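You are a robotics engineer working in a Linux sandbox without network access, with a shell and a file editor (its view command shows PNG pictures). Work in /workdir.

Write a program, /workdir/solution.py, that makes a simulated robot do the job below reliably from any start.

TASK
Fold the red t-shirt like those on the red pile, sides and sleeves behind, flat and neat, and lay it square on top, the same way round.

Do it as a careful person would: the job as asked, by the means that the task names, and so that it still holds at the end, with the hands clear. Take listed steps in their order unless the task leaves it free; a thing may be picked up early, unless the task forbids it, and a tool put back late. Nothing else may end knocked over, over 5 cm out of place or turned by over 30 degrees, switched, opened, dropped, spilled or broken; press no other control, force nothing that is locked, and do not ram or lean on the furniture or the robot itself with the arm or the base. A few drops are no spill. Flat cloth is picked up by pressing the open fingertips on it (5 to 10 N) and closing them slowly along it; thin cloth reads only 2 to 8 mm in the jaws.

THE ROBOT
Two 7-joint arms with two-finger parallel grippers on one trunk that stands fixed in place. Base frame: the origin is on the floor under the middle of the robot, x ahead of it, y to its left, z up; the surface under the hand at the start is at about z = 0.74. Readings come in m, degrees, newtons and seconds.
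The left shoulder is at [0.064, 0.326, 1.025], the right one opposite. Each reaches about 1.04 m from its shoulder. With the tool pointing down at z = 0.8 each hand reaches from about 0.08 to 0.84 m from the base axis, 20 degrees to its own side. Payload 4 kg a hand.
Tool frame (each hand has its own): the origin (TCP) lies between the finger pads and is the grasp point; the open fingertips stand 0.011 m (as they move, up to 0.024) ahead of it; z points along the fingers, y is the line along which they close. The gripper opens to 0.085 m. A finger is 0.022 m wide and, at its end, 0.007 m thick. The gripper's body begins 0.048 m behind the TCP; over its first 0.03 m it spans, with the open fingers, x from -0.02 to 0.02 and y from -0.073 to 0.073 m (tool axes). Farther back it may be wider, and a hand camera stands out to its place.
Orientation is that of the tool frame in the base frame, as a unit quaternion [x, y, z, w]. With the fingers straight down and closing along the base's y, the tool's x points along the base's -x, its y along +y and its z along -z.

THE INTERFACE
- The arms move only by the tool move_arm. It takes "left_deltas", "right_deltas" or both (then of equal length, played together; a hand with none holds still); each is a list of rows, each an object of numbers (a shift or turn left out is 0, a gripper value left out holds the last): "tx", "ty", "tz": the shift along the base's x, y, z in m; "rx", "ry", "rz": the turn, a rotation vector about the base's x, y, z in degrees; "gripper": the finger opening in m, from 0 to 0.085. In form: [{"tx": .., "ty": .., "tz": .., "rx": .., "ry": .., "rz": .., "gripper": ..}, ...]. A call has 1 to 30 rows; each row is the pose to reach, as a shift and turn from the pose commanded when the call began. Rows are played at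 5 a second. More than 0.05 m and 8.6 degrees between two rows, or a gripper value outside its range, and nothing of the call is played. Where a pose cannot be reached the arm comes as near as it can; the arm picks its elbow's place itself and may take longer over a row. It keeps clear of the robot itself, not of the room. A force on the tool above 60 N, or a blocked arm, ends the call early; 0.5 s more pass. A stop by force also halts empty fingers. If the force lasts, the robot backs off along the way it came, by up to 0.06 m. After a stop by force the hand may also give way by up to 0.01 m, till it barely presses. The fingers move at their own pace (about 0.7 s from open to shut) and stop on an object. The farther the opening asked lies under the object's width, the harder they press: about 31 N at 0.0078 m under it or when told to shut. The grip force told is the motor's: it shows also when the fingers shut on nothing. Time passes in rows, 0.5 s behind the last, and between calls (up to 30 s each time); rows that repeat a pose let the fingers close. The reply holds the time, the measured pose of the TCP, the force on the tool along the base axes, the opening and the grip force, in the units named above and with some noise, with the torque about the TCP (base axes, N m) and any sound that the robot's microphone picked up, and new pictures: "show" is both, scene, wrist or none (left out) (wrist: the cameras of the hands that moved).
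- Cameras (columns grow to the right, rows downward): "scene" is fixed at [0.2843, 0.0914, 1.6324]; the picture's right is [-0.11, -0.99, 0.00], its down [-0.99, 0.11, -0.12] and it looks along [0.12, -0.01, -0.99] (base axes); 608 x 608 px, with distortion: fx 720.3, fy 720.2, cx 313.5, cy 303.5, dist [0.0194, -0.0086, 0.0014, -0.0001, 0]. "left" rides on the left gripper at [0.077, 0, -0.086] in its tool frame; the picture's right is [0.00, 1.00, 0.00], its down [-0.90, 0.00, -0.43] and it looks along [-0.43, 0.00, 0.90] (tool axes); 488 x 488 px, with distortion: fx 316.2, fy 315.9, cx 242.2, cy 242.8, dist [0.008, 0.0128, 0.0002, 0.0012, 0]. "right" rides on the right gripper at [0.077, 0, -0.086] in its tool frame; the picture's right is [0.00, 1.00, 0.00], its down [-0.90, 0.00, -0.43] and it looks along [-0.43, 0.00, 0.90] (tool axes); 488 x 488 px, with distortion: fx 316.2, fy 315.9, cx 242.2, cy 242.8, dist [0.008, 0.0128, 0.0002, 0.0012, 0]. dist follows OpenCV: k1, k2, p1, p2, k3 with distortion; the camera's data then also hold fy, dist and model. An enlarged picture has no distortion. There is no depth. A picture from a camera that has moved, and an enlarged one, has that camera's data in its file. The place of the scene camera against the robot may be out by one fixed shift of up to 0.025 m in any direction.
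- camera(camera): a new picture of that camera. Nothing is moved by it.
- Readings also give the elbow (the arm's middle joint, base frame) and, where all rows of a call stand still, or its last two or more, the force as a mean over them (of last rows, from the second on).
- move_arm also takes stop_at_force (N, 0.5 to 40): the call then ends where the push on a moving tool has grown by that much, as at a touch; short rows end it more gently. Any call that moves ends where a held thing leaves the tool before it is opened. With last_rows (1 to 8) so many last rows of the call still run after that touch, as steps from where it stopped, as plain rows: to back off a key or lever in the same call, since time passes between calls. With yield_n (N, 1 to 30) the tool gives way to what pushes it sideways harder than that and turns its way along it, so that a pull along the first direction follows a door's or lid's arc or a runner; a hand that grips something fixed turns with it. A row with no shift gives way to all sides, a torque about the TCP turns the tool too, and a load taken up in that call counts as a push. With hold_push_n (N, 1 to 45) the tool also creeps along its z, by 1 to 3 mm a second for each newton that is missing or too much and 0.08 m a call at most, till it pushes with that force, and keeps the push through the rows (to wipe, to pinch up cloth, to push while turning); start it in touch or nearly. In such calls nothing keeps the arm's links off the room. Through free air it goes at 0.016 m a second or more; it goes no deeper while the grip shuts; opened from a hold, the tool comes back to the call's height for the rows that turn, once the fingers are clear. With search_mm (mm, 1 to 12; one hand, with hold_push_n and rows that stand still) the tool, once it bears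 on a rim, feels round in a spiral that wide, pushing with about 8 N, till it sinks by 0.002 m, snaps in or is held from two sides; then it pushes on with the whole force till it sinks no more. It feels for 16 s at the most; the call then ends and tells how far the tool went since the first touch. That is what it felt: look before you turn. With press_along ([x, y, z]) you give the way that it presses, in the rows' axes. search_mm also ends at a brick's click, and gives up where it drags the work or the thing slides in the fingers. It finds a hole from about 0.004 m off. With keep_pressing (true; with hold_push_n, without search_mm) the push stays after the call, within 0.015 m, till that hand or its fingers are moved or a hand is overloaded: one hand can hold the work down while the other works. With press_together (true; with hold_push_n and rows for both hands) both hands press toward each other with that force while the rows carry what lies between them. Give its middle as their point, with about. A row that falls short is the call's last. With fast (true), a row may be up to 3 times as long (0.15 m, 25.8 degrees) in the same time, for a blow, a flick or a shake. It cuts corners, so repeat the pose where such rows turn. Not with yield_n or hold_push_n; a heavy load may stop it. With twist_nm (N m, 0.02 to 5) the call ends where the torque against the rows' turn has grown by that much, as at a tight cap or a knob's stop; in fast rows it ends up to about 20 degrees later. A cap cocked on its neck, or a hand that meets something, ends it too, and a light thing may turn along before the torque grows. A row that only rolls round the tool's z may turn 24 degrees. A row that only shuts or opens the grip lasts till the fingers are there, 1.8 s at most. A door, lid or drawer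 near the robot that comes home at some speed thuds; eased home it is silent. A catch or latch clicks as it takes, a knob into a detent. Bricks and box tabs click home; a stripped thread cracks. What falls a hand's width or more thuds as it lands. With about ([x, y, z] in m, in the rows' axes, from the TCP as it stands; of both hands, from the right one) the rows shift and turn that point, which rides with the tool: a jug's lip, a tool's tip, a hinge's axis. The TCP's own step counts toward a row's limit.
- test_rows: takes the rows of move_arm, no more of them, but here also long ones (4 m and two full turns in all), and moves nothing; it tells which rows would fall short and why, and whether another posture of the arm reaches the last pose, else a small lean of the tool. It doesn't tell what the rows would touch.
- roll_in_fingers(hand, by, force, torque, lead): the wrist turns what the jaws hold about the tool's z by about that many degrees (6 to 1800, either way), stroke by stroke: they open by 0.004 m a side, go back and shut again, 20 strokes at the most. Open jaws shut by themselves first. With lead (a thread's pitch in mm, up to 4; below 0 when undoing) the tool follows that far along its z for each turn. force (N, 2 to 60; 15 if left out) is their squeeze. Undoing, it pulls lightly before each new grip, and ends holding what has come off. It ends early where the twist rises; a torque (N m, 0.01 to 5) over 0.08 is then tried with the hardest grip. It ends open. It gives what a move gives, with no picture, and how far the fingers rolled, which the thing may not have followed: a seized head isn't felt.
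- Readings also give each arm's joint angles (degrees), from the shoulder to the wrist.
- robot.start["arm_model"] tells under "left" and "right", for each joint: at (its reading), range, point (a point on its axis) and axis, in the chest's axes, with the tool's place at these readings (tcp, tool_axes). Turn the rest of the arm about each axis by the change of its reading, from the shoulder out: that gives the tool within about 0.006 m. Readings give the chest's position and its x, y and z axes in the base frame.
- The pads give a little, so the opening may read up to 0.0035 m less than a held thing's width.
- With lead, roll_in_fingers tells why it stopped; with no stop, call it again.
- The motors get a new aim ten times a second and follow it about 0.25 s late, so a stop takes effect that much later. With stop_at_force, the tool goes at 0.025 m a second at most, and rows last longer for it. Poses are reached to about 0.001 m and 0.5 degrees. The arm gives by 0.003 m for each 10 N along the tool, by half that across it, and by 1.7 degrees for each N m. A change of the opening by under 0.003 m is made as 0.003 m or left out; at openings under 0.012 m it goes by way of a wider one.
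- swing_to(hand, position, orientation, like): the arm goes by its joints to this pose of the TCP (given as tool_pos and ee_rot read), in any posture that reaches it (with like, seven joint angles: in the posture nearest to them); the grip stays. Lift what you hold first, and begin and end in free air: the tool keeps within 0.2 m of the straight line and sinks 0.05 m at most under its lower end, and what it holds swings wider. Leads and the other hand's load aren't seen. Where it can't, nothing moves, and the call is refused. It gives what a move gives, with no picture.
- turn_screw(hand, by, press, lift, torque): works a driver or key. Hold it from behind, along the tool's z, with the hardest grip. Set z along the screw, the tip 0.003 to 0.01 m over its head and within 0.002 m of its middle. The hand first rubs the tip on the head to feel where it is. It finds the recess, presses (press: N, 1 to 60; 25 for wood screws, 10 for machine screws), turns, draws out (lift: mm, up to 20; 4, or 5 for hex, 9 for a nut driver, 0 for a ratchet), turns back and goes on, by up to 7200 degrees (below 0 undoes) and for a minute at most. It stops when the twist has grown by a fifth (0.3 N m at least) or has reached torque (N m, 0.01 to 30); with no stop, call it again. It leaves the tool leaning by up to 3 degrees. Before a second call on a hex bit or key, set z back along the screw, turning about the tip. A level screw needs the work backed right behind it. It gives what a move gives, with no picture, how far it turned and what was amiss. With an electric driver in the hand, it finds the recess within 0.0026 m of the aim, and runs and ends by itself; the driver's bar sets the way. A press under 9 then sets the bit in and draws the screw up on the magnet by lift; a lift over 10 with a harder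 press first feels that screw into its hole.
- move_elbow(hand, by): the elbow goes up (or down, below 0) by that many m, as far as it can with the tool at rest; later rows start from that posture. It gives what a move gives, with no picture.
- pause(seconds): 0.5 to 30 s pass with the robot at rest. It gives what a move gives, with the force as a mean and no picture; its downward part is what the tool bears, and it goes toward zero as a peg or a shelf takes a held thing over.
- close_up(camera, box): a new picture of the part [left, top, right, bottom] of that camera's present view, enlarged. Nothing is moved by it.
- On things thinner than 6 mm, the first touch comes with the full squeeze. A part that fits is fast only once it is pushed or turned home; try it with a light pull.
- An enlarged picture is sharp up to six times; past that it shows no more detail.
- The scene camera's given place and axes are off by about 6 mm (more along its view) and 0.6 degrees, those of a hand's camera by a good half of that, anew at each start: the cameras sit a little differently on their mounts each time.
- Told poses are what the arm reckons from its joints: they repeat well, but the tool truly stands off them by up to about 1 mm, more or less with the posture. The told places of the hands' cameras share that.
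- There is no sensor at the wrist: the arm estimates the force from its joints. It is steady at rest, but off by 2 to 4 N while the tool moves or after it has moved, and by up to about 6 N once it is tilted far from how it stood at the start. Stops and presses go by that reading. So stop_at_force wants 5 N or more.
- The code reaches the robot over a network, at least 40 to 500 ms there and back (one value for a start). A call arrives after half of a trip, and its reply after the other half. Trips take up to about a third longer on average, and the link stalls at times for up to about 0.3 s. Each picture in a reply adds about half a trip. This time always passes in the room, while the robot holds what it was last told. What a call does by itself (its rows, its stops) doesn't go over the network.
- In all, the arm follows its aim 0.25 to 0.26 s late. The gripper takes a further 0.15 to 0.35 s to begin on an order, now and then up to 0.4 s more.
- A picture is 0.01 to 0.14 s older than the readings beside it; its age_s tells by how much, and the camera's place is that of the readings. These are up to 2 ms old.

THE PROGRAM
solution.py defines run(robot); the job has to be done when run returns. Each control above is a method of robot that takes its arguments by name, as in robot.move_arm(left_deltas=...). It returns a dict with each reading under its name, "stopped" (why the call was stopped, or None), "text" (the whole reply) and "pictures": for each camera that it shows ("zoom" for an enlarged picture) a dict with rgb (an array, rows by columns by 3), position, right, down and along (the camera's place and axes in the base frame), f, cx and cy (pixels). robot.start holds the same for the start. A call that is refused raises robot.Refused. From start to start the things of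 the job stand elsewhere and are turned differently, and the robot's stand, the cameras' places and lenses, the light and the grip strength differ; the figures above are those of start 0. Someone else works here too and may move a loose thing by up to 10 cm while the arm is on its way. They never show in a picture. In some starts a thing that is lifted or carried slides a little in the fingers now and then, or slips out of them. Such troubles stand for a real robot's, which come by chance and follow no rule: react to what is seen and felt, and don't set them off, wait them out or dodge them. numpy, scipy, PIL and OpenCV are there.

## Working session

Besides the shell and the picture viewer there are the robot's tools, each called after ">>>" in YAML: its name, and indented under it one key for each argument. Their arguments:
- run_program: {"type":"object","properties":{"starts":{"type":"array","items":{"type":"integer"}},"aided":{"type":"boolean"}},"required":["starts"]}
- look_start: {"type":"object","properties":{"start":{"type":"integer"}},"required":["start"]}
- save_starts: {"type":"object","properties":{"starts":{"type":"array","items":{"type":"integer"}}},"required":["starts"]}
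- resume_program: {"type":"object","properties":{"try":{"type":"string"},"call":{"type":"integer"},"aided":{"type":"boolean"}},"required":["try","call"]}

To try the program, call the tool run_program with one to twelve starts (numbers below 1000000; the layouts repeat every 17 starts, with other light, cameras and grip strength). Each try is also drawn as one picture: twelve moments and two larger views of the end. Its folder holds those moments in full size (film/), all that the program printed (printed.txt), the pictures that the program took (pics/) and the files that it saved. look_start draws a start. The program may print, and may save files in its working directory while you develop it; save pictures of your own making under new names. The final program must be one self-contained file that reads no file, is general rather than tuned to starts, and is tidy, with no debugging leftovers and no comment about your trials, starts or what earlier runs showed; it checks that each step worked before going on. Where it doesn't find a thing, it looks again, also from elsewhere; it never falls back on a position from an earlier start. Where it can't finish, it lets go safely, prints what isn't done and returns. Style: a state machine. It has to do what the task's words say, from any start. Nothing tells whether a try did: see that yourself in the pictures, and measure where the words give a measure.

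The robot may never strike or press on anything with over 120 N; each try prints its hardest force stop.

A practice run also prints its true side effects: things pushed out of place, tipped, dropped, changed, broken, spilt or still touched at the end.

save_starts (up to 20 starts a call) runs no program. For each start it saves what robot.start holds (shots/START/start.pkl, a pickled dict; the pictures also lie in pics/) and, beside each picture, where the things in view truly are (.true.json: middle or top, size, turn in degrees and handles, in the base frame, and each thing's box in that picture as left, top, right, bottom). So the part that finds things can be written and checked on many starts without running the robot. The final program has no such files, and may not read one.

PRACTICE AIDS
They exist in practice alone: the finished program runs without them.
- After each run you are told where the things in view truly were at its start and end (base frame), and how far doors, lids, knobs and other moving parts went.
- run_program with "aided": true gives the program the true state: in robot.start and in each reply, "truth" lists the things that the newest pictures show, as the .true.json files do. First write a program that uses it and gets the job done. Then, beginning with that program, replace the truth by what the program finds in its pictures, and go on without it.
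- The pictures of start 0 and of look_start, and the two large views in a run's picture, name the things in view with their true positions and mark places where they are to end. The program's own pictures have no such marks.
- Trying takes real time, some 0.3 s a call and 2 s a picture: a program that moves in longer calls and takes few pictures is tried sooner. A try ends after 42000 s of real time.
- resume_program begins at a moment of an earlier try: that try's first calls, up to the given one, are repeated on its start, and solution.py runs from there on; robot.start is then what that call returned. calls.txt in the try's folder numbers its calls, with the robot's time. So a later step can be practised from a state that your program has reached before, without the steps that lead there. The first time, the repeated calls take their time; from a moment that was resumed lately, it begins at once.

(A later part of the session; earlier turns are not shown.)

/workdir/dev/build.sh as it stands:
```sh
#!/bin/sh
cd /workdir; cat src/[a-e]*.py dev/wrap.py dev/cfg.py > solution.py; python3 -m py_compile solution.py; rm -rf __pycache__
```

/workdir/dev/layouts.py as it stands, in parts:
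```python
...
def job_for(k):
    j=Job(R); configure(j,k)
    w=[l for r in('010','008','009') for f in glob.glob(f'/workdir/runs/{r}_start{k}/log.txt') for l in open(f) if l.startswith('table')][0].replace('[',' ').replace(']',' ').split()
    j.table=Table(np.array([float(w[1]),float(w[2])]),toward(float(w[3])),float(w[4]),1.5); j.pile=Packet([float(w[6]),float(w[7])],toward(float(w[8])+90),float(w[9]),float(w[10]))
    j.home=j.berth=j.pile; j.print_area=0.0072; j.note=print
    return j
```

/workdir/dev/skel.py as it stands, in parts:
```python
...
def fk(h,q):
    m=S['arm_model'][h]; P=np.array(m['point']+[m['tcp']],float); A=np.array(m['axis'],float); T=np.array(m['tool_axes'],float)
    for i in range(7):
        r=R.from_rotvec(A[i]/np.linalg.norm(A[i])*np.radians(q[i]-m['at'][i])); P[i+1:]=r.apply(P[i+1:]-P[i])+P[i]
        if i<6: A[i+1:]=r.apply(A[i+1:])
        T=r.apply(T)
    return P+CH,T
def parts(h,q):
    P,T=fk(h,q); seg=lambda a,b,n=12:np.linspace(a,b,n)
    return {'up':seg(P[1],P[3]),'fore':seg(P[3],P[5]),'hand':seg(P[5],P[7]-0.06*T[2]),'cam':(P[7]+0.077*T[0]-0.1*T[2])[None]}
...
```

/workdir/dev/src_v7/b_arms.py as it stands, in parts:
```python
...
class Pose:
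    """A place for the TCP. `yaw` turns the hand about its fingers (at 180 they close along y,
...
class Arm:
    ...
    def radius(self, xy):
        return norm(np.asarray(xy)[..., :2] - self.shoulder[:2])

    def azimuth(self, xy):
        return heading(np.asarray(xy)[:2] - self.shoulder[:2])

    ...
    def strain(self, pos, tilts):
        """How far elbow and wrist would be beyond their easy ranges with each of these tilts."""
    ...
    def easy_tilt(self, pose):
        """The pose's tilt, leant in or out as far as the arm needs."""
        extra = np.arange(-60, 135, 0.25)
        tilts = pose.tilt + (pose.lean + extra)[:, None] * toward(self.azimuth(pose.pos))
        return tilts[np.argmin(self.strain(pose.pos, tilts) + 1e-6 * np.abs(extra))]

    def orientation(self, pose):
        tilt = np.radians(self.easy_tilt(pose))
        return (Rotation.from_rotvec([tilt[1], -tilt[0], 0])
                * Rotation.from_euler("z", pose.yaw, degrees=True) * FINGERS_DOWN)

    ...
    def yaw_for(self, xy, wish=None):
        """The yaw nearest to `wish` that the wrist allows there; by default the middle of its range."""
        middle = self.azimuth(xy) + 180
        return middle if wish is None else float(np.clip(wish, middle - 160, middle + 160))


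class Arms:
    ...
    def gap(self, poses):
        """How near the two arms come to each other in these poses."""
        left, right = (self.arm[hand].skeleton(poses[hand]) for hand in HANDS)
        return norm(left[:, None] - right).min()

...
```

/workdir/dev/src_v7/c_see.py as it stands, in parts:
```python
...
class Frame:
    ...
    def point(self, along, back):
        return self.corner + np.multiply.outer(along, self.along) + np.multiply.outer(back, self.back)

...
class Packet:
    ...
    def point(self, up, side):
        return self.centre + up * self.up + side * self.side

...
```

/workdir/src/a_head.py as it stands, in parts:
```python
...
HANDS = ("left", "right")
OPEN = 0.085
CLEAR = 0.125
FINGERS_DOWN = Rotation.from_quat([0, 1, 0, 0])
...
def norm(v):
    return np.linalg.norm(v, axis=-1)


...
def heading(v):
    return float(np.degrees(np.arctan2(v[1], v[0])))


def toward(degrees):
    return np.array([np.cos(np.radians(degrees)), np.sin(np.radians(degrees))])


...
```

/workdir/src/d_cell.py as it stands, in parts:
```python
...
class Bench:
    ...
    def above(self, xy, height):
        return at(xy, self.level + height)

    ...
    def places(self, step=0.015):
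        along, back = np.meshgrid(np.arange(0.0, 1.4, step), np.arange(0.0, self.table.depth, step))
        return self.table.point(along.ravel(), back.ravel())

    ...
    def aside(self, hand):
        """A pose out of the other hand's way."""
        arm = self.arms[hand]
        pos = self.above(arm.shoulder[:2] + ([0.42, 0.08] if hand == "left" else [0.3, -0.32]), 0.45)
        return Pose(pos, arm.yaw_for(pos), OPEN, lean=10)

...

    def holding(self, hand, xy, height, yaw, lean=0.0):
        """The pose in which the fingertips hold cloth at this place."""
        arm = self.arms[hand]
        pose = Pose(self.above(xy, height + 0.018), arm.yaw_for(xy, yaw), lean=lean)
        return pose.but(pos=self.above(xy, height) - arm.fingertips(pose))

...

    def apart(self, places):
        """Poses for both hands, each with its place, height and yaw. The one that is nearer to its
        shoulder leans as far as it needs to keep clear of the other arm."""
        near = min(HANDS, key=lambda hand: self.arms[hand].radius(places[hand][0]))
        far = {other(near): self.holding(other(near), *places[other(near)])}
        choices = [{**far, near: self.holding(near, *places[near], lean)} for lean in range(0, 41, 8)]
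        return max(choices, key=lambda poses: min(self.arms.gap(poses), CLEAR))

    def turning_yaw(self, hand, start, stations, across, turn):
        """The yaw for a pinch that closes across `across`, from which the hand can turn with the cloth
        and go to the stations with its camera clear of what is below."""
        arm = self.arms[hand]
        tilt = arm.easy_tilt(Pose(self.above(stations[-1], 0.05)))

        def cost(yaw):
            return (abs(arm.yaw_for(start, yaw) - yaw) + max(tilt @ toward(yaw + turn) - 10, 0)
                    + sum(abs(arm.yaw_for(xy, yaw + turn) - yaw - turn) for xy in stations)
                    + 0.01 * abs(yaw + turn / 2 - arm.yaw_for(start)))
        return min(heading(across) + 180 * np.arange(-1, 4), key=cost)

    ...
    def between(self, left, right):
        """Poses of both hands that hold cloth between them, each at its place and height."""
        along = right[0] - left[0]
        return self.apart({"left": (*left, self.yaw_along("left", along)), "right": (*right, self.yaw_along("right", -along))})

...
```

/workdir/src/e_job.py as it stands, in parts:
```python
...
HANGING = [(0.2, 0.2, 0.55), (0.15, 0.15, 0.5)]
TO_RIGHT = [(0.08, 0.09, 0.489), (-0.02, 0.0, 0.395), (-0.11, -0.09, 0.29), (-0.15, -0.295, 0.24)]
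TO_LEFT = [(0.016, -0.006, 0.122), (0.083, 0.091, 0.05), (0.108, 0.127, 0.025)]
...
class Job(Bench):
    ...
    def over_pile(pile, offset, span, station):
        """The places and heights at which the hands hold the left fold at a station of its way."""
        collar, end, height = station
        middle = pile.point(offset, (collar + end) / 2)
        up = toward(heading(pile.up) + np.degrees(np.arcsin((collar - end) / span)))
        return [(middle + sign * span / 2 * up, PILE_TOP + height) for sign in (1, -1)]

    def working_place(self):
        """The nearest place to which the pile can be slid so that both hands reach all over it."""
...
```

```bash
cd /workdir; cat src/c_see.py
```

```text
# ---------------------------------------------------------------- seeing

def redness(rgb):
    rgb = cv2.GaussianBlur(rgb.astype(np.float32), (0, 0), 0.7)
    return (rgb[..., 0] - rgb[..., 1]) / (rgb[..., 0] + rgb[..., 1] + 12)


def project(picture, points):
    """Pixels of points in the base frame; far outside for those behind the camera."""
    offset = np.asarray(points) - np.asarray(picture["position"])
    depth = offset @ np.asarray(picture["along"])
    x = offset @ np.asarray(picture["right"]) / np.maximum(depth, 1e-3)
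    y = offset @ np.asarray(picture["down"]) / np.maximum(depth, 1e-3)
    k = picture.get("dist")
    if k is not None:
        r2 = np.minimum(x * x + y * y, 2.0)
        scale = 1 + k[0] * r2 + k[1] * r2 * r2
        x, y = (x * scale + 2 * k[2] * x * y + k[3] * (r2 + 2 * x * x),
                y * scale + 2 * k[3] * x * y + k[2] * (r2 + 2 * y * y))
    pixels = np.stack([picture["f"] * x + picture["cx"],
                       picture.get("fy", picture["f"]) * y + picture["cy"]], -1)
    return np.where((depth > 0.02)[..., None], np.clip(pixels, -1e4, 1e4), -1e4)


def past_fingers(picture):
    """A weight for each pixel of a hand camera: none where the gripper is in the way."""
    rows, cols = picture["rgb"].shape[:2]
    x = np.abs(np.arange(cols) - picture["cx"])[None, :] / picture["f"]
    y = (np.arange(rows) - picture["cy"])[:, None] / picture["f"]
    gap = 0.29 - 4.0 * (OPEN - picture.get("opening", OPEN))
    free = (y < 0.115) | ((x < gap) & (y < 0.52)) | (x > 0.52 + 1.1 * (y - 0.115))
    free[[0, -1], :] = False
    free[:, [0, -1]] = False
    return np.minimum(cv2.distanceTransform(free.astype(np.uint8), cv2.DIST_L2, 3) / 30, 1)


def disc(radius):
    size = 2 * max(int(round(radius)), 1) + 1
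    return cv2.getStructuringElement(cv2.MORPH_ELLIPSE, (size, size))


class TopView:
    """Pictures of the hand cameras, laid together on a level plane at height z."""

    def __init__(self, pictures, z, low=(0.0, -1.3), high=(1.3, 1.3), cell=0.003):
        self.low, self.cell = np.array(low, float), cell
        self.xy = np.stack(np.meshgrid(*(np.arange(a, b, cell) for a, b in zip(low, high)),
                                       indexing="ij"), -1)
        points = np.dstack([self.xy, np.full(self.xy.shape[:2], z)])
        self.layers = []
        for picture in pictures:
            pixels = project(picture, points).astype(np.float32)
            planes = np.dstack([redness(picture["rgb"]), picture["rgb"].mean(2),
                                past_fingers(picture)]).astype(np.float32)
            red, grey, weight = cv2.split(cv2.remap(planes, pixels, None, cv2.INTER_LINEAR))
            ray = points - np.asarray(picture["position"])
            weight = weight * (ray[..., 2] ** 2 / norm(ray) ** 3) ** 2
            self.layers.append((red, grey, weight))
        total = sum(weight for _, _, weight in self.layers)
        self.seen = total > 0
        self.red = sum(red * weight for red, _, weight in self.layers) / (total + 1e-12)
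        self.grey = sum(grey * weight for _, grey, weight in self.layers) / (total + 1e-12)

    def sample(self, plane, points, order=1):
        index = (np.asarray(points, float) - self.low) / self.cell
        return ndimage.map_coordinates(np.asarray(plane, np.float32), np.moveaxis(index, -1, 0).reshape(2, -1),
                                       order=order).reshape(index.shape[:-1])

    def grow(self, mask, by):
        change = cv2.dilate if by > 0 else cv2.erode
        return change(mask.astype(np.uint8), disc(abs(by) / self.cell)) > 0

    def blobs(self, table=None, without=None, least=0.004):
        """The red things in view, largest first."""
        level = 0.28
        if table is not None:
            margin = table.margin(self.xy)
            level = np.where(margin > 0.012, 0.19, np.where(margin > -0.08, 0.29, 9))
        red = self.red > level
        if without is not None:
            red &= ~without
        speck = 0.004 if table is None else self.cell
        red = self.grow(self.grow(red, -speck), speck)
        labels, count = ndimage.label(red)
        sizes = ndimage.sum(red, labels, range(1, count + 1)) * self.cell ** 2
        return [Blob(self, labels == k + 1) for k in np.argsort(-sizes) if sizes[k] > least]


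class Blob:
    """One red thing in a top view, with the pale print on it."""

    def __init__(self, view, red):
        self.view = view
        self.mask = ndimage.binary_fill_holes(view.grow(view.grow(red, 0.006), -0.006) | red)
        self.points = view.xy[self.mask]
        self.area = len(self.points) * view.cell ** 2
        self.centre = self.points.mean(0)
        contours, _ = cv2.findContours(self.mask.astype(np.uint8), cv2.RETR_EXTERNAL, cv2.CHAIN_APPROX_NONE)
        self.outline = view.low + max(contours, key=len)[:, 0, ::-1] * view.cell
        inside = self.mask.astype(np.uint8)
        signed = cv2.distanceTransform(inside, cv2.DIST_L2, 5) - cv2.distanceTransform(1 - inside, cv2.DIST_L2, 5)
        self.signed = (signed - 0.5 * np.sign(signed)) * view.cell
        self.whole = bool(view.seen[view.grow(self.mask, 0.01)].all())
        pale = (view.grow(self.mask, -0.008) & (view.red < 0.6 * np.median(view.red[red]))
                & (view.grey > 1.3 * np.median(view.grey[red])))
        self.print_points = view.xy[pale]
        self.print_area = len(self.print_points) * view.cell ** 2

    def mark(self, near):
        """The middle of the print that lies nearest, and the heading of its lines; None if there is none."""
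        points = self.print_points
        for radius in (0.12, 0.09, 0.085):
            points = self.print_points[norm(self.print_points - near) < radius]
            if len(points) * self.view.cell ** 2 < 0.002:
                return None
            near = points.mean(0)
        return near, heading(np.linalg.eigh(np.cov(points.T))[1][:, 1])

    def tip(self, way):
        """The corner that reaches farthest along `way`, the way from it into the cloth, and
        whether the view ends there."""
        tip = self.outline[np.argmax(self.outline @ way)]
        inward = unit(self.points[norm(self.points - tip) < 0.04].mean(0) - tip)
        cut = self.view.sample(self.view.seen, tip + 0.008 * np.array([way, -inward])).min() < 0.5
        return tip, inward, bool(cut)

    def sharpest(self, penalty):
        """The corner that stands out most, but for a `penalty` on the places of the outline."""
        size = 2 * int(0.03 / self.view.cell) + 1
        kernel = disc(size // 2).astype(np.float32)
        fill = self.view.sample(cv2.filter2D(self.mask.astype(np.float32), -1, kernel / kernel.sum()), self.outline)
        return self.outline[np.argmin(fill - 1.5 * norm(self.outline - self.centre) + penalty)]

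    def grip_for(self, tip, opening):
        """Where to pinch this corner, and the way into the cloth, so that the fingers get no other cloth."""
        place = self.points[norm(self.points - tip) < 0.019].mean(0)
        inward = heading(self.points[norm(self.points - tip) < 0.03].mean(0) - tip)

        def foreign(angle):
            way = toward(angle)
            fingers = [place + 0.012 * way + side * (opening / 2 + 0.007) * left_of(way) for side in (1, -1)]
            return self.depth(fingers).max() + 1e-4 * abs(angle - inward)
        return place, toward(min(inward + np.arange(-30, 31, 5), key=foreign))

    def depth(self, points):
        """The distance of the points from the outline, positive inside."""
        index = np.clip((np.asarray(points) - self.view.low) / self.view.cell, 0, np.array(self.mask.shape) - 1.001)
        return self.view.sample(self.signed, self.view.low + index * self.view.cell)

    def edge(self, start, way):
        """Where a ray from inside leaves the cloth."""
        points = start + np.arange(0, 0.8, 0.001)[:, None] * way
        inside = self.depth(points) > 0
        if not inside.any():
            raise Setback("the cloth is not where it was laid")
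        first = inside.argmax()
        return points[first + np.append(inside[first:], False).argmin() - 1]


class Frame:
    """Axes on the table: `along` runs to the right and `back` away from the robot."""

    def __init__(self, corner, back):
        self.corner, self.back, self.along = corner, back, -left_of(back)

    def point(self, along, back):
        return self.corner + np.multiply.outer(along, self.along) + np.multiply.outer(back, self.back)

    def local(self, xy):
        offset = np.asarray(xy)[..., :2] - self.corner
        return offset @ self.along, offset @ self.back


class Table(Frame):
    """The table top, from its near left corner; its length is as much as was seen."""

    def __init__(self, corner, back, depth, length):
        super().__init__(corner, back)
        self.depth, self.length = depth, length

    def margin(self, xy):
        along, back = self.local(xy)
        return np.minimum(along, np.minimum(back, self.depth - back))


def find_table(view, inside):
    """The table under the point `inside`, and whether its left end was seen."""
    edge = []
    for red, grey, weight in view.layers:
        seen = view.grow(weight > 0, -0.01) & ~view.grow(view.grow(red > 0.3, -0.006), 0.03)
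        top = view.grow(view.grow((red < 0.11) & (grey > 95), -0.012), 0.012)
        edge.append(view.xy[seen & top & ~view.grow(top, -view.cell)])
    edge = np.concatenate(edge)
    best = (0, None, None)
    for angle in np.arange(-65, 65, 0.25):
        back = toward(angle)
        counts, bins = np.histogram(edge @ back, np.arange(0.1, max(inside @ back - 0.05, 0.15), 0.004))
        counts = np.convolve(counts, [1, 2, 1], "same")
        if counts.max() > best[0]:
            best = (counts.max(), back, bins[counts.argmax()] + 0.002)
    if best[0] * view.cell < 0.5:
        return None, False
    _, back, near = best
    along = -left_of(back)

    def first_edge(start, way, across):
        """How far from `start` the first straight step in brightness lies, and whether there is one."""
        steps = np.arange(0, 1.4, view.cell)
        points = start + steps[:, None, None] * way + across[None, :, None] * left_of(way)
        strength = np.zeros(len(steps) - 4)
        seen_to = 0.0
        for red, grey, weight in view.layers:
            valid = view.sample(view.grow(weight > 0, -0.01) & ~view.grow(red > 0.3, 0.02), points) > 0.9
            value = np.log(view.sample(grey, points) + 10)
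            change = np.where(valid[4:] & valid[:-4], value[4:] - value[:-4], np.nan)
            enough = np.isfinite(change).sum(1) > 0.4 * len(across)
            if enough.any():
                low, high = np.nanpercentile(change[enough], [25, 75], axis=1)
                strength[enough] = np.maximum(strength[enough], np.maximum(low, -high))
                seen_to = max(seen_to, steps[2:-2][enough].max())
        found = np.flatnonzero(strength > 0.05)
        if not len(found):
            return seen_to, False
        return steps[2 + found[0] + strength[found[0]:found[0] + 5].argmax()], True

    foot = inside + (near - inside @ back) * back
    across = np.arange(-0.22, 0.22, 0.01)
    depth = 0.5 + first_edge(foot + 0.5 * back - 0.15 * along, back, across)[0]
    to_left, left_seen = first_edge(foot + 0.33 * back, -along, across)
    to_right = first_edge(foot + 0.33 * back, along, across)[0]
    return Table(foot - to_left * along, back, depth, to_left + to_right), left_seen


class Packet:
    """A folded shirt seen from above: its middle, the way to its collar and its size."""

    def __init__(self, centre, up, width, length):
        self.centre, self.up, self.width, self.length = np.array(centre), np.array(up), width, length
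        self.side = left_of(self.up)

    def point(self, up, side):
        return self.centre + up * self.up + side * self.side

    def local(self, xy):
        offset = np.asarray(xy)[..., :2] - self.centre
        return offset @ self.up, offset @ self.side

    def corners(self):
        return np.array([self.point(u * self.length / 2, s * self.width / 2)
                         for u, s in ((1, 1), (1, -1), (-1, -1), (-1, 1))])

    def distance(self, xy):
        """From its edge, negative inside."""
        up, side = self.local(xy)
        up, side = np.abs(up) - self.length / 2, np.abs(side) - self.width / 2
        return np.hypot(np.maximum(up, 0), np.maximum(side, 0)) + np.minimum(np.maximum(up, side), 0)

    def moved(self, by, turn=0.0):
        return Packet(self.centre + by, toward(heading(self.up) + turn), self.width, self.length)

    def offset(self, goal):
        return norm(self.corners() - goal.corners()).max()


def fit_packet(blob, up=None):
    """The rectangle along the blob's sides and fold that ends at the collar's points. Unless
    `up` says roughly where the collar is, it is at the end whose edge is the more jagged."""
    centre, size, angle = cv2.minAreaRect(blob.outline.astype(np.float32))
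    if (size[0] < size[1]) if up is None else abs(toward(angle) @ up) < 0.7:
        size, angle = size[::-1], angle + 90
    packet = Packet(centre, toward(angle), size[1], size[0])
    along, across = packet.local(blob.outline)
    roughness = []
    for end in (1, -1):
        rim = (end * along > packet.length / 2 - 0.045) & (np.abs(across) < 0.4 * packet.width)
        curve = np.polyfit(across[rim], along[rim], 2) if rim.sum() > 10 else [0]
        roughness.append(np.std(along[rim] - np.polyval(curve, across[rim])) if rim.any() else 0)
    if roughness[1] > roughness[0] if up is None else packet.up @ up < 0:
        angle, along = angle + 180, -along
    body = blob.outline[along < packet.length / 2 - 0.06]

    def build(p):
        top = np.array(centre) + size[0] * toward(angle) / 2
        way = toward(p[0])
        return Packet(top + p[1] * left_of(way) - p[3] / 2 * way, way, p[2], p[3])

    packet = build(optimize.least_squares(lambda p: build(p).distance(body), [angle, 0, size[1], size[0]],
                                          loss="soft_l1", f_scale=0.003, x_scale=[100, 1, 1, 1]).x)
    along, across = packet.local(blob.outline)
    points = [along[(np.abs(sign * across - 0.07) < 0.05)].max(initial=0) for sign in (1, -1)]
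    extra = np.mean(points) - packet.length / 2
    packet = Packet(packet.point(extra / 2, 0), packet.up, packet.width, packet.length + extra)
    packet.misfit = float(np.mean(np.abs(packet.distance(body))))
    return packet


def along_line(*corners):
    return np.concatenate([np.linspace(a, b, max(round(norm(np.subtract(b, a)) / 0.014), 1), endpoint=False)
                           for a, b in zip(corners, corners[1:])])


class Pattern:
    """One half of the flat shirt, laid somewhere on the table. Its places are given from the
    middle of the hem, out to the side and up to the collar."""

    HEM, ARMPIT, CUFF, SLEEVE = (0.252, 0.0), (0.25, 0.423), (0.293, 0.408), (0.368, 0.527)
    SHOULDER, NECK, PRINT = (0.206, 0.628), (0.075, 0.688), 0.475
    COLLAR = along_line((-0.097, 0.672), (-0.075, 0.688), (-0.04, 0.674), (0.0, 0.67), (0.04, 0.674), NECK, (0.097, 0.672))
    TOP = np.concatenate([COLLAR, COLLAR, along_line((0.097, 0.672), SHOULDER, (0.28, 0.582))])
    ARM = along_line((0.28, 0.582), SLEEVE, CUFF, ARMPIT, (0.25, 0.3))
    FOOT = along_line((-0.06, 0.0), HEM, (0.25, 0.38))
    BODY = np.array([(out, up) for out in (0.02, 0.1, 0.18) for up in np.arange(0.3, 0.62, 0.06)])

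    def __init__(self, origin, angle, mirror):
        self.origin, self.angle, self.mirror = np.array(origin), angle, mirror
        self.up = toward(angle)
        self.out = mirror * left_of(self.up)

    def point(self, place):
        return self.origin + np.asarray(place) @ np.array([self.out, self.up])

    def misfit(self, blob, rim, shifts=np.zeros(2)):
        """The mean distance of this part of the pattern's edge from the outline."""
        return np.minimum(np.abs(blob.depth(self.point(rim) + shifts[..., None, :])), 0.02).mean(-1)

    def uncovered(self, blob, places, shifts=np.zeros(2)):
        return np.clip(-blob.depth(self.point(places) + shifts[..., None, :]), 0, 0.02).mean(-1)

    def refined(self, blob, rim):
        pivot = rim.mean(0)

        def build(p):
            turned = Pattern((0, 0), self.angle + np.degrees(p[2] / 0.2), self.mirror)
            return Pattern(self.point(pivot) + p[:2] - turned.point(pivot), turned.angle, self.mirror)

        def residual(p):
            return np.append(blob.depth(build(p).point(rim)), 0.1 * p)

        return build(optimize.least_squares(residual, np.zeros(3), loss="cauchy", f_scale=0.005, max_nfev=25,
                                            jac=lambda p: optimize.approx_fprime(p, residual, 0.001)).x)


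class Side:
    """One side of the shirt as it lies: `top` is the pattern fitted to its collar and shoulder,
    `corner` that of its hem."""

    def __init__(self, blob, top):
        self.top = top
        expected = top.point(Pattern.HEM)
        near = blob.outline[norm(blob.outline - expected) < 0.2]
        self.corner, self.open_hem = None, False
        self.doubt = (top.misfit(blob, Pattern.TOP) + 0.3 * top.misfit(blob, Pattern.ARM)
                      + top.uncovered(blob, Pattern.BODY))
        if not len(near):
            self.doubt += 0.02
            return
        self.corner = near[np.argmax(near @ (0.5 * top.out - top.up))]
        self.doubt += 0.03 * norm(self.corner - expected)
        offsets = np.array([(out, up) for out in np.arange(-0.04, 0.07, 0.01) for up in np.arange(-0.06, 0.04, 0.01)])
        guesses = []
        for angle in top.angle + np.arange(-40, 41, 4):
            foot = Pattern((0, 0), angle, top.mirror)
            shifts = self.corner - foot.point(Pattern.HEM - offsets)
            misfit = foot.misfit(blob, Pattern.FOOT, shifts) + foot.uncovered(blob, [(0.2, 0.05), (0.1, 0.05)], shifts)
            guesses.append((misfit.min(), Pattern(shifts[misfit.argmin()], angle, top.mirror)))
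        foot = min(guesses, key=lambda guess: guess[0])[1].refined(blob, Pattern.FOOT)
        self.open_hem = foot.misfit(blob, Pattern.FOOT) < 0.0032


def find_sides(blob):
    """The places where a side of the pattern fits the blob's outline, the surest first."""
    anchors = blob.outline[::max(int(0.006 / blob.view.cell), 1)]
    guesses = []
    for mirror in (1, -1):
        for angle in range(0, 360, 4):
            top = Pattern((0, 0), angle, mirror)
            shifts = anchors - top.point(Pattern.NECK)
            misfit = (top.misfit(blob, Pattern.TOP, shifts) + 0.3 * top.misfit(blob, Pattern.ARM[::2], shifts)
                      + top.uncovered(blob, Pattern.BODY[::2], shifts))
            guesses.append((misfit.min(), Pattern(shifts[misfit.argmin()], angle, mirror)))
    tops = []
    for _, top in sorted(guesses, key=lambda guess: guess[0]):
        if len(tops) < 5 and all(t.mirror != top.mirror or norm(t.point(t.NECK) - top.point(t.NECK)) > 0.04 for t in tops):
            tops.append(top)
    return sorted((Side(blob, top.refined(blob, Pattern.TOP)) for top in tops), key=lambda side: side.doubt)
```

```bash
cd /workdir; cat > /tmp/g.py <<'E'
import sys; sys.path.insert(0,'dev')
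from skel import *
for ql,qr in (([26,40,-11,29,12,38,-17],[20,19,-21,34,12,88,-52]),([24,44,-33,25,34,41,-23],[27,16,-5,37,2,88,-50]),([28,43,-11,27,12,38,-18],[15,14,-22,46,9,81,-51])):
    a,b=parts('left',ql),parts('right',qr)
    print(sorted((round(np.linalg.norm(x[:,None]-y[None],axis=2).min(),3),i,j) for i,x in a.items() for j,y in b.items())[:4])
    print(fk('left',ql)[0].round(3)[[1,3,5,7]].tolist(),fk('right',qr)[0].round(3)[[1,3,5,7]].tolist())
E
python3 /tmp/g.py; sed -n 69,70p runs/019_start1/log.txt; sed -n 65p runs/019_start6/log.txt; cat dev/layouts.py; cat dev/cfg_dry.py; grep -n -A6 '== lay_on_pile' runs/018_start40/log.txt | cut -c1-260
```

```text
[(np.float64(0.12), 'hand', 'hand'), (np.float64(0.129), 'fore', 'hand'), (np.float64(0.146), 'hand', 'cam'), (np.float64(0.168), 'fore', 'cam')]
[[0.062, 0.335, 1.025], [0.305, 0.217, 1.348], [0.55, 0.058, 1.463], [0.81, -0.086, 1.375]] [[0.062, -0.335, 1.025], [0.189, -0.289, 1.423], [0.389, -0.143, 1.617], [0.562, -0.046, 1.38]]
[(np.float64(0.11), 'hand', 'hand'), (np.float64(0.115), 'fore', 'hand'), (np.float64(0.132), 'hand', 'cam'), (np.float64(0.15), 'fore', 'cam')]
[[0.062, 0.335, 1.025], [0.327, 0.218, 1.33], [0.547, 0.035, 1.46], [0.799, -0.123, 1.371]] [[0.062, -0.335, 1.025], [0.165, -0.282, 1.429], [0.377, -0.148, 1.619], [0.546, -0.05, 1.378]]
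[(np.float64(0.121), 'hand', 'hand'), (np.float64(0.125), 'fore', 'hand'), (np.float64(0.141), 'hand', 'cam'), (np.float64(0.157), 'fore', 'cam')]
[[0.063, 0.335, 1.025], [0.315, 0.201, 1.333], [0.558, 0.034, 1.443], [0.811, -0.117, 1.35]] [[0.061, -0.335, 1.025], [0.158, -0.31, 1.433], [0.379, -0.157, 1.595], [0.553, -0.061, 1.358]]
35 126.0s/491 move19 l[0.8095,-0.0892,1.3714] w20.5 F[0.6,2.1,0.2] g0 J[26,40,-11,29,12,38,-17] r[0.5611,-0.0414,1.3812] w20.1 F[1.1,-1.5,-0.7] g0 J[20,19,-21,34,12,88,-52]  left hand out of reach, approached as far as the arm can: row 17 (row 17: the arm would meet the other arm; short by 0.021 m and 3.0 degrees)
36 128.0s/499 move18 l[0.8092,-0.121,1.3551] w20.5 F[-1.6,1.9,2.2] g0 J[28,43,-11,27,12,38,-18] r[0.5548,-0.0638,1.3578] w19.5 F[-0.1,-0.4,-0.2] g0 J[15,14,-22,46,9,81,-51]  left hand out of reach, approached as far as the arm can: row 1 (row 1: the arm would meet the other arm; short by 0.015 m and 1.0 degrees)
33 109.4s/395 move20 l[0.8033,-0.1139,1.3724] w19.6 F[-1.8,0.5,-0.5] g0 J[24,44,-33,25,34,41,-23] r[0.5515,-0.0531,1.3808] w19.6 F[0.4,0.2,-1.0] g0 J[27,16,-5,37,2,88,-50]  left hand out of reach, approached as far as the arm can: row 18 (row 18: the arm would meet the other arm; short by 0.018 m and 3.0 degrees)
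import sys,pickle,glob
exec(open('/workdir/solution.py').read())
class R: start=pickle.load(open('/workdir/shots/0/start.pkl','rb'))
def job_for(k):
    j=Job(R); configure(j,k)
    w=[l for r in('010','008','009') for f in glob.glob(f'/workdir/runs/{r}_start{k}/log.txt') for l in open(f) if l.startswith('table')][0].replace('[',' ').replace(']',' ').split()
    j.table=Table(np.array([float(w[1]),float(w[2])]),toward(float(w[3])),float(w[4]),1.5); j.pile=Packet([float(w[6]),float(w[7])],toward(float(w[8])+90),float(w[9]),float(w[10]))
    j.home=j.berth=j.pile; j.print_area=0.0072; j.note=print
    return j
def configure(job,k): pass
def dry(job,tap):
    arms=job.arms
    def attempt(name,f):
        tap.log('==',name)
        try: f()
        except Setback as e:
            tap.log('SETBACK',e); print(name,e)
            for h in HANDS: arms.swing(h,job.aside(h))
    heap=job.spot.copy(); level=job.level
    def hover(places,thick=0,least=0):
        poses={}
        for hand in sorted(places,key=lambda h:-arms[h].radius(places[h][0])):
            beside=poses if len(places)==2 else arms.pose
            avoid=arms[other(hand)].skeleton(beside[other(hand)]) if other(hand) in beside else None
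            pose=job.pinch_pose(hand,*places[hand],avoid=avoid)
            job.twist[hand]=pose.yaw-heading(places[hand][1]); poses[hand]=pose.raised(0.1).but(grip=0.02)
            tap.log('   hover',hand,round(wrap(job.twist[hand],180)),pose.tilt.round())
        job.go(poses)
    job.pinch=hover
    def up(f,by):
        job.level=level+by
        try: f()
        finally: job.level=level
    def strip():
        job.take_corner(); tail,way=job.plan_strip(job.first)
        class B:
            def tip(s,w): return tail+0.02*way,way,False
        keep=job.cloth; job.cloth=lambda *a,**k:B()
        try: job.take_opposite()
        finally: job.cloth=keep
        up(job.lay_diagonal,0.04)
    attempt('strip',strip)
    def views():
        for back in (0.16,-0.16):
            m=job.spot+back*job.table.back; job.look({'left':m-0.2*job.table.along,'right':m+0.2*job.table.along},0.48)
        arms.settle()
    def side():
        views(); c=job.spot; l,r=c-0.33*job.table.along-0.2*job.table.back,c+0.03*job.table.along+0.23*job.table.back
        hover({'left':(l,r-l,0.05),'right':(r,l-r,0.05)}); job.way=1
        up(job.lay_by_side,0.07)
    attempt('side',side)
    c=job.spot+0.02*job.table.back; job.spot=c
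    def half():
        views()
        b=toward(heading(job.table.back)+8)
        job.take_half_line([c+0.228*b,c-0.228*b],-left_of(b))
        up(job.fold_in_half,0.09)
    attempt('half',half)
    goal=job.working_place()
    real=job.pile
    def zlay():
        p=job.piece; job.pile=goal; views()
        class S:
            def edge(s,line,way): return line+(0.15 if way@p.back>0 else 0.185)*way
        job.measure_half=lambda:(S(),Packet(p.point(0,0.17),p.back,0.278,0.368))
        job.take_side_line()
        up(job.lay_on_pile,0.04)
        job.look({"right": job.pile.point(-0.03, -0.05)}, height=0.45)
        def pats():
            job.release(['left'],0.045); job.go({'left':job.aside('left')}); job.pat([job.pile.point(*p) for p in PATS],job.pile.up)
        up(pats,0.06)
        arms.settle(); job.look_at_pile(job.pile.point(-0.02,0))
    attempt('zlay',zlay)
    job.pile=real
    def back():
        job.track_pile(); job.slide_pile(job.home.centre)
    attempt('back',back)
    def rec():
        job.failed=job.lay_by_side; job.home=job.berth=job.pile; tap.log('   recover ->',job.recover().__name__,job.spot.round(3),heap.round(3))
    attempt('rec',rec)
SPECIAL={'take_corner':dry}; FILM=False
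112:== lay_on_pile
113-   variant 1 span 0.256
114-51 204.9s/6452 move22 l[0.7782,-0.1167,1.333] w6.5 F[-2.4,-0.8,-1.4] g35 J[26,42,-24,26,24,48,-21] r[0.5345,-0.0537,1.3402] w6.8 F[3.0,1.1,0.1] g7 J[27,10,-4,54,2,76,-49] 
115-      T neck[0.872,-0.141,1.24] own[[0.827,-0.111,1.291],[0.86,-0.105,0.983],[0.801,-0.117,0.868],[0.765,-0.084,1.169]] top1.372 open0.08
116-52 210.0s/6778 move16 l[0.6715,-0.4437,1.0232] w6.5 F[-1.1,-3.0,-1.9] g35 J[49,69,-13,26,20,20,-61] r[0.4163,-0.4614,1.0325] w6.5 F[3.4,0.8,-0.9] g5 J[-13,11,10,97,-2,72,24] 
117-      T neck[0.763,-0.479,0.924] own[[0.709,-0.446,0.968],[0.757,-0.354,0.805],[0.73,-0.279,0.782],[0.639,-0.452,0.848]] top1.048 open0.18
118-53 215.4s/7137 move14 l[0.7563,-0.2061,0.8195] w6.5 F[-1.8,-3.2,3.6] g36 J[34,76,-21,24,24,50,-22] r[0.5199,-0.1185,0.8227] w6.5 F[1.9,1.4,-0.5] g5 J[27,34,4,110,-6,21,-41] 
--
137:== lay_on_pile
138-   variant 2 span 0.248
139-61 237.9s/8734 move15 l[0.7749,-0.1136,1.3385] w6.5 F[-3.4,-0.5,-1.4] g36 J[26,42,-23,25,23,50,-20] r[0.536,-0.0536,1.3423] w6.5 F[4.5,-1.9,-0.6] g24 J[26,10,-6,54,1,76,-48] 
140-      T neck[0.859,-0.164,1.242] own[[0.835,-0.113,1.297],[0.861,-0.111,0.98],[0.795,-0.123,0.872],[0.766,-0.081,1.172]] top1.377 open0.08
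141-62 242.8s/8987 move16 l[0.6668,-0.4433,1.0275] w6.5 F[-0.9,-3.2,-3.2] g35 J[50,69,-12,25,17,23,-64] r[0.421,-0.4794,1.0414] w5.9 F[2.7,0.8,0.2] g22 J[-18,12,6,94,-2,74,30] 
142-      T neck[0.761,-0.479,0.924] own[[0.71,-0.448,0.97],[0.766,-0.362,0.798],[0.737,-0.273,0.78],[0.631,-0.458,0.85]] top1.049 open0.21
143-63 247.2s/9271 move14 l[0.7513,-0.2055,0.8209] w6.5 F[0.9,-2.7,1.2] g36 J[34,75,-20,25,23,50,-22] r[0.5239,-0.1191,0.8219] w5.9 F[1.8,-0.2,1.2] g22 J[26,34,2,109,-2,21,-44] 
--
162:== lay_on_pile
163-   variant 3 span 0.24
164-71 271.8s/11044 move15 l[0.7709,-0.1131,1.3371] w6.5 F[-3.1,-1.0,0.2] g35 J[26,41,-23,26,23,50,-21] r[0.5413,-0.0536,1.3411] w6.8 F[4.8,-1.7,-1.0] g28 J[18,11,-16,52,5,77,-50] 
165-      T neck[0.856,-0.163,1.24] own[[0.832,-0.113,1.294],[0.858,-0.123,0.976],[0.794,-0.124,0.87],[0.763,-0.079,1.17]] top1.375 open0.07
166-72 277.6s/11334 move17 l[0.6605,-0.4399,1.0202] w6.5 F[-1.1,-3.3,-2.5] g35 J[50,69,-12,24,16,26,-67] r[0.4229,-0.4959,1.0313] w6.5 F[3.5,0.6,0.6] g26 J[-17,13,10,94,-3,73,38] 
167-      T neck[0.753,-0.479,0.914] own[[0.702,-0.444,0.959],[0.747,-0.34,0.819],[0.731,-0.256,0.783],[0.619,-0.452,0.841]] top1.037 open0.23
168-73 282.2s/11605 move15 l[0.748,-0.2046,0.8214] w6.5 F[0.5,-3.7,1.6] g36 J[34,75,-20,26,22,50,-22] r[0.5283,-0.1213,0.822] w6.5 F[2.0,-2.4,0.9] g26 J[27,35,5,108,-7,21,-40] 
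--
187:== lay_on_pile
188-   variant 4 span 0.233
189-81 307.8s/13528 move16 l[0.7682,-0.1108,1.3384] w6.5 F[-4.1,-0.9,-0.4] g35 J[27,41,-22,26,21,51,-20] r[0.5443,-0.0556,1.342] w6.8 F[3.0,0.1,-2.1] g27 J[20,11,-13,52,4,78,-49] 
190-      T neck[0.856,-0.157,1.24] own[[0.829,-0.111,1.295],[0.854,-0.112,0.976],[0.799,-0.113,0.872],[0.76,-0.077,1.17]] top1.376 open0.07
191-82 312.6s/14022 move15 l[0.6659,-0.4431,1.0002] w6.5 F[-1.6,-1.4,-0.9] g35 J[50,70,-12,25,18,23,-53] r[0.4356,-0.4302,1.0166] w6.8 F[3.0,1.4,1.8] g25 J[-9,13,8,98,-2,70,12] 
192-      T neck[0.754,-0.488,0.897] own[[0.713,-0.451,0.943],[0.754,-0.359,0.797],[0.727,-0.279,0.78],[0.63,-0.437,0.825]] top1.024 open0.18
193-83 316.8s/14474 move13 l[0.7457,-0.2039,0.8233] w6.5 F[1.1,-0.6,1.7] g35 J[34,75,-19,25,22,51,-22] r[0.5287,-0.1238,0.8206] w6.8 F[1.7,-0.7,1.5] g25 J[24,33,1,117,-7,6,-39] 
--
212:== lay_on_pile
213-   variant 5 span 0.226
214-91 341.1s/16194 move16 l[0.7641,-0.1106,1.337] w6.5 F[-3.0,-0.8,-1.9] g35 J[27,41,-21,26,21,51,-20] r[0.5471,-0.057,1.3413] w6.8 F[6.3,-1.5,-1.4] g23 J[7,13,-34,52,13,77,-54] 
215-      T neck[0.852,-0.157,1.237] own[[0.824,-0.11,1.293],[0.853,-0.112,0.974],[0.79,-0.114,0.869],[0.754,-0.084,1.168]] top1.374 open0.07
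216-92 345.9s/16395 move16 l[0.6554,-0.4401,1.0312] w6.5 F[-1.2,-2.4,-1.1] g35 J[50,68,-11,24,15,28,-64] r[0.4319,-0.4828,1.0404] w6.8 F[3.1,0.6,0.1] g22 J[-32,14,-12,92,3,74,28] 
217-      T neck[0.751,-0.478,0.925] own[[0.698,-0.446,0.969],[0.755,-0.355,0.798],[0.732,-0.265,0.78],[0.618,-0.459,0.851]] top1.048 open0.21
218-93 350.6s/16605 move15 l[0.7408,-0.2022,0.8191] w6.5 F[-1.6,-3.4,1.9] g35 J[34,74,-18,27,21,51,-22] r[0.5328,-0.1242,0.8205] w6.8 F[2.4,-1.3,2.1] g22 J[22,34,-2,116,10,7,-55] 
```

```bash
cd /workdir; cp dev/cfg_main.py dev/cfg.py; sh dev/build.sh; cat > /tmp/g2.py <<'E'
exec(open('/workdir/dev/layouts.py').read())
import sys
for k in [1,6,11,5,4,0,16,13]:
    j=job_for(k); j.spot=j.table.point(0.4,0.3); j.note=lambda *a:0
    j.pile=j.working_place()
    for h in HANDS: j.arms.pose[h]=Pose((0.4,0,1),180 if h=='left' else 180); j.twist[h]=0
    j.arms.pose['left'].yaw=heading(j.pile.up)+180; j.arms.pose['right'].yaw=heading(j.pile.up)+180; j.twist['right']=180
    for dz in (0,0.04):
        j.level=0.74+dz
        out=[]
        for st in HANGING+TO_RIGHT+TO_LEFT:
            p=j.between(*j.over_pile(j.pile,-0.02,0.265,st)); out.append((round(j.arms.gap(p),3),int(p['right'].lean),np.round(p['left'].tilt).astype(int).tolist()))
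        print(k,dz,j.pile.centre.round(2),*[f"{g}/{l}" for g,l,t in out], out[0][2])
E
python3 /tmp/g2.py
```

```text
1 0 [ 0.7  -0.21] 0.083/0 0.106/40 0.11/40 0.129/40 0.13/32 0.188/0 0.139/24 0.131/24 0.129/24 [0, 0]
1 0.04 [ 0.7  -0.21] 0.081/0 0.095/40 0.102/40 0.124/40 0.132/32 0.189/0 0.136/24 0.128/24 0.127/24 [0, 0]
6 0 [ 0.65 -0.29] 0.103/40 0.122/40 0.126/40 0.132/32 0.126/16 0.203/0 0.128/16 0.134/24 0.132/24 [0, 0]
6 0.04 [ 0.65 -0.29] 0.098/40 0.115/40 0.121/40 0.128/32 0.128/16 0.205/0 0.126/16 0.132/24 0.13/24 [0, 0]
11 0 [ 0.49 -0.26] 0.128/24 0.127/16 0.13/16 0.127/8 0.138/8 0.202/0 0.16/0 0.163/8 0.146/8 [0, 0]
11 0.04 [ 0.49 -0.26] 0.131/0 0.128/0 0.129/0 0.139/16 0.135/8 0.203/0 0.159/0 0.16/8 0.145/8 [0, 0]
5 0 [ 0.48 -0.28] 0.154/0 0.149/0 0.147/0 0.132/0 0.142/0 0.215/0 0.173/0 0.156/0 0.143/0 [0, 0]
5 0.04 [ 0.48 -0.28] 0.163/0 0.158/0 0.158/0 0.133/0 0.141/0 0.217/0 0.17/0 0.156/0 0.141/0 [0, 0]
4 0 [ 0.49 -0.39] 0.164/0 0.155/0 0.156/0 0.142/0 0.157/0 0.232/0 0.161/0 0.16/0 0.16/0 [0, 0]
4 0.04 [ 0.49 -0.39] 0.178/0 0.169/0 0.171/0 0.148/0 0.16/0 0.233/0 0.16/0 0.158/0 0.159/0 [0, 0]
0 0 [ 0.55 -0.35] 0.167/0 0.158/0 0.157/0 0.145/0 0.159/0 0.233/0 0.163/0 0.162/0 0.164/0 [0, 0]
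0 0.04 [ 0.55 -0.35] 0.18/0 0.171/0 0.172/0 0.151/0 0.163/0 0.234/0 0.163/0 0.16/0 0.163/0 [0, 0]
16 0 [ 0.64 -0.28] 0.14/0 0.132/0 0.133/0 0.132/8 0.136/0 0.222/0 0.143/0 0.141/0 0.157/8 [0, 0]
16 0.04 [ 0.64 -0.28] 0.152/0 0.144/0 0.147/0 0.13/0 0.14/0 0.224/0 0.142/0 0.139/0 0.155/8 [0, 0]
13 0 [ 0.47 -0.4 ] 0.174/0 0.164/0 0.163/0 0.148/0 0.162/0 0.234/0 0.166/0 0.165/0 0.169/0 [0, 0]
13 0.04 [ 0.47 -0.4 ] 0.188/0 0.178/0 0.179/0 0.155/0 0.165/0 0.235/0 0.166/0 0.163/0 0.167/0 [0, 0]
```

```bash
cd /workdir; python3 - <<'E'
p='src/d_cell.py'; s=open(p).read()
s=s.replace('''    def holding(self, hand, xy, height, yaw, lean=0.0):
        """The pose in which the fingertips hold cloth at this place."""
        arm = self.arms[hand]
        pose = Pose(self.above(xy, height + 0.018), arm.yaw_for(xy, yaw), lean=lean)
''','''    def holding(self, hand, xy, height, yaw, lean=0.0, cant=0.0):
        """The pose in which the fingertips hold cloth at this place; `cant` tilts them toward the other arm."""
        arm = self.arms[hand]
        tilt = cant * toward(arm.azimuth(xy) + (-90 if hand == "left" else 90))
        pose = Pose(self.above(xy, height + 0.018), arm.yaw_for(xy, yaw), lean=lean, tilt=tilt)
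''')
a=s.index('    def apart(self'); b=s.index('    def turning_yaw')
s=s[:a]+'''    def apart(self, places):
        """Poses for both hands, each with its place, height and yaw. As far as the arms need to keep
        clear of each other, the near hand leans and the far one holds its wrist aside."""
        near, far = sorted(HANDS, key=lambda hand: self.arms[hand].radius(places[hand][0]))
        choices = []
        for lean, cant in ((0, 0), (8, 0), (16, 0), (24, 0), (24, 6), (32, 6), (32, 12), (32, 18), (40, 18), (40, 24)):
            poses = {far: self.holding(far, *places[far], cant=cant), near: self.holding(near, *places[near], lean)}
            gap = self.arms.gap(poses)
            if gap > CLEAR:
                return poses
            choices.append((gap - 5 * self.arms[far].shortfall(poses[far]), poses))
        return max(choices, key=lambda choice: choice[0])[1]

'''+s[b:]
open(p,'w').write(s)
p='src/b_arms.py'; s=open(p).read()
s=s.replace('''    def orientation(self, pose):''','''    def shortfall(self, pose):
        return self.strain(pose.pos, self.easy_tilt(pose)[None])[0]

    def orientation(self, pose):''')
open(p,'w').write(s)
E
sed -i 's/^CLEAR = 0.125/CLEAR = 0.13/' src/a_head.py; sh dev/build.sh; sed -i 's|print(k,dz.*|print(k,dz,j.pile.centre.round(2),*[f"{g}/{l}/{t}" for g,l,t in out])|; s|np.round(p\[.left.\].tilt).astype(int).tolist()|(int(round(norm(p["left"].tilt))),int(1000*j.arms["left"].shortfall(p["left"])),int(norm(j.arms["left"].easy_tilt(p["left"]))))|' /tmp/g2.py; python3 /tmp/g2.py
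```

```text
1 0 [ 0.7  -0.21] 0.143/32/(18, 0, 73) 0.134/32/(12, 0, 68) 0.14/32/(12, 0, 69) 0.137/32/(6, 0, 64) 0.138/24/(6, 0, 64) 0.188/0/(0, 0, 60) 0.139/24/(0, 0, 44) 0.131/24/(0, 0, 39) 0.142/24/(6, 0, 38)
1 0.04 [ 0.7  -0.21] 0.143/32/(18, 0, 79) 0.131/32/(12, 0, 72) 0.135/32/(12, 0, 74) 0.135/32/(6, 0, 68) 0.14/24/(6, 0, 67) 0.189/0/(0, 0, 63) 0.136/24/(0, 0, 46) 0.144/24/(6, 0, 40) 0.14/24/(6, 0, 38)
6 0 [ 0.65 -0.29] 0.135/32/(12, 0, 72) 0.133/32/(6, 0, 68) 0.137/32/(6, 0, 70) 0.14/24/(6, 0, 68) 0.137/24/(0, 0, 70) 0.203/0/(0, 0, 68) 0.144/24/(0, 0, 48) 0.134/24/(0, 0, 41) 0.132/24/(0, 0, 39)
6 0.04 [ 0.65 -0.29] 0.138/32/(12, 0, 77) 0.147/32/(12, 0, 73) 0.133/32/(6, 0, 75) 0.139/24/(6, 0, 72) 0.136/24/(0, 0, 73) 0.205/0/(0, 0, 70) 0.142/24/(0, 0, 49) 0.132/24/(0, 0, 42) 0.146/24/(6, 0, 40)
11 0 [ 0.49 -0.26] 0.148/24/(6, 0, 47) 0.144/24/(0, 0, 43) 0.13/16/(0, 0, 46) 0.144/16/(0, 0, 43) 0.138/8/(0, 0, 43) 0.202/0/(0, 0, 41) 0.16/0/(0, 0, 21) 0.163/8/(0, 0, 12) 0.146/8/(0, 0, 10)
11 0.04 [ 0.49 -0.26] 0.131/0/(0, 0, 52) 0.137/24/(0, 0, 48) 0.142/24/(0, 0, 51) 0.139/16/(0, 0, 47) 0.135/8/(0, 0, 46) 0.203/0/(0, 0, 44) 0.159/0/(0, 0, 23) 0.16/8/(0, 0, 14) 0.145/8/(0, 0, 11)
5 0 [ 0.48 -0.28] 0.154/0/(0, 0, 44) 0.149/0/(0, 0, 41) 0.147/0/(0, 0, 45) 0.132/0/(0, 0, 44) 0.142/0/(0, 0, 46) 0.215/0/(0, 0, 45) 0.173/0/(0, 0, 21) 0.156/0/(0, 0, 11) 0.143/0/(0, 0, 8)
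5 0.04 [ 0.48 -0.28] 0.163/0/(0, 0, 49) 0.158/0/(0, 0, 46) 0.158/0/(0, 0, 50) 0.133/0/(0, 0, 48) 0.141/0/(0, 0, 49) 0.217/0/(0, 0, 48) 0.17/0/(0, 0, 23) 0.156/0/(0, 0, 12) 0.141/0/(0, 0, 9)
4 0 [ 0.49 -0.39] 0.164/0/(0, 0, 53) 0.155/0/(0, 0, 51) 0.156/0/(0, 0, 57) 0.142/0/(0, 0, 59) 0.157/0/(0, 0, 65) 0.232/0/(0, 0, 68) 0.161/0/(0, 0, 36) 0.16/0/(0, 0, 26) 0.16/0/(0, 0, 22)
4 0.04 [ 0.49 -0.39] 0.178/0/(0, 0, 58) 0.169/0/(0, 0, 56) 0.171/0/(0, 0, 61) 0.148/0/(0, 0, 63) 0.16/0/(0, 0, 68) 0.233/0/(0, 0, 70) 0.16/0/(0, 0, 38) 0.158/0/(0, 0, 27) 0.159/0/(0, 0, 23)
0 0 [ 0.55 -0.35] 0.167/0/(0, 0, 53) 0.158/0/(0, 0, 51) 0.157/0/(0, 0, 56) 0.145/0/(0, 0, 59) 0.159/0/(0, 0, 65) 0.233/0/(0, 0, 68) 0.163/0/(0, 0, 36) 0.162/0/(0, 0, 25) 0.164/0/(0, 0, 21)
0 0.04 [ 0.55 -0.35] 0.18/0/(0, 0, 58) 0.171/0/(0, 0, 55) 0.172/0/(0, 0, 61) 0.151/0/(0, 0, 63) 0.163/0/(0, 0, 68) 0.234/0/(0, 0, 70) 0.163/0/(0, 0, 38) 0.16/0/(0, 0, 26) 0.163/0/(0, 0, 22)
16 0 [ 0.64 -0.28] 0.14/0/(0, 0, 58) 0.132/0/(0, 0, 56) 0.133/0/(0, 0, 60) 0.132/8/(0, 0, 61) 0.136/0/(0, 0, 66) 0.222/0/(0, 0, 67) 0.143/0/(0, 0, 40) 0.141/0/(0, 0, 30) 0.157/8/(0, 0, 27)
16 0.04 [ 0.64 -0.28] 0.152/0/(0, 0, 63) 0.144/0/(0, 0, 61) 0.147/0/(0, 0, 65) 0.13/0/(0, 0, 65) 0.14/0/(0, 0, 69) 0.224/0/(0, 0, 69) 0.142/0/(0, 0, 41) 0.139/0/(0, 0, 31) 0.155/8/(0, 0, 28)
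13 0 [ 0.47 -0.4 ] 0.174/0/(0, 0, 51) 0.164/0/(0, 0, 50) 0.163/0/(0, 0, 55) 0.148/0/(0, 0, 58) 0.162/0/(0, 0, 64) 0.234/0/(0, 0, 67) 0.166/0/(0, 0, 35) 0.165/0/(0, 0, 24) 0.169/0/(0, 0, 20)
13 0.04 [ 0.47 -0.4 ] 0.188/0/(0, 0, 57) 0.178/0/(0, 0, 54) 0.179/0/(0, 0, 60) 0.155/0/(0, 0, 62) 0.165/0/(0, 0, 67) 0.235/0/(0, 0, 69) 0.166/0/(0, 0, 37) 0.163/0/(0, 0, 25) 0.167/0/(0, 0, 21)
```

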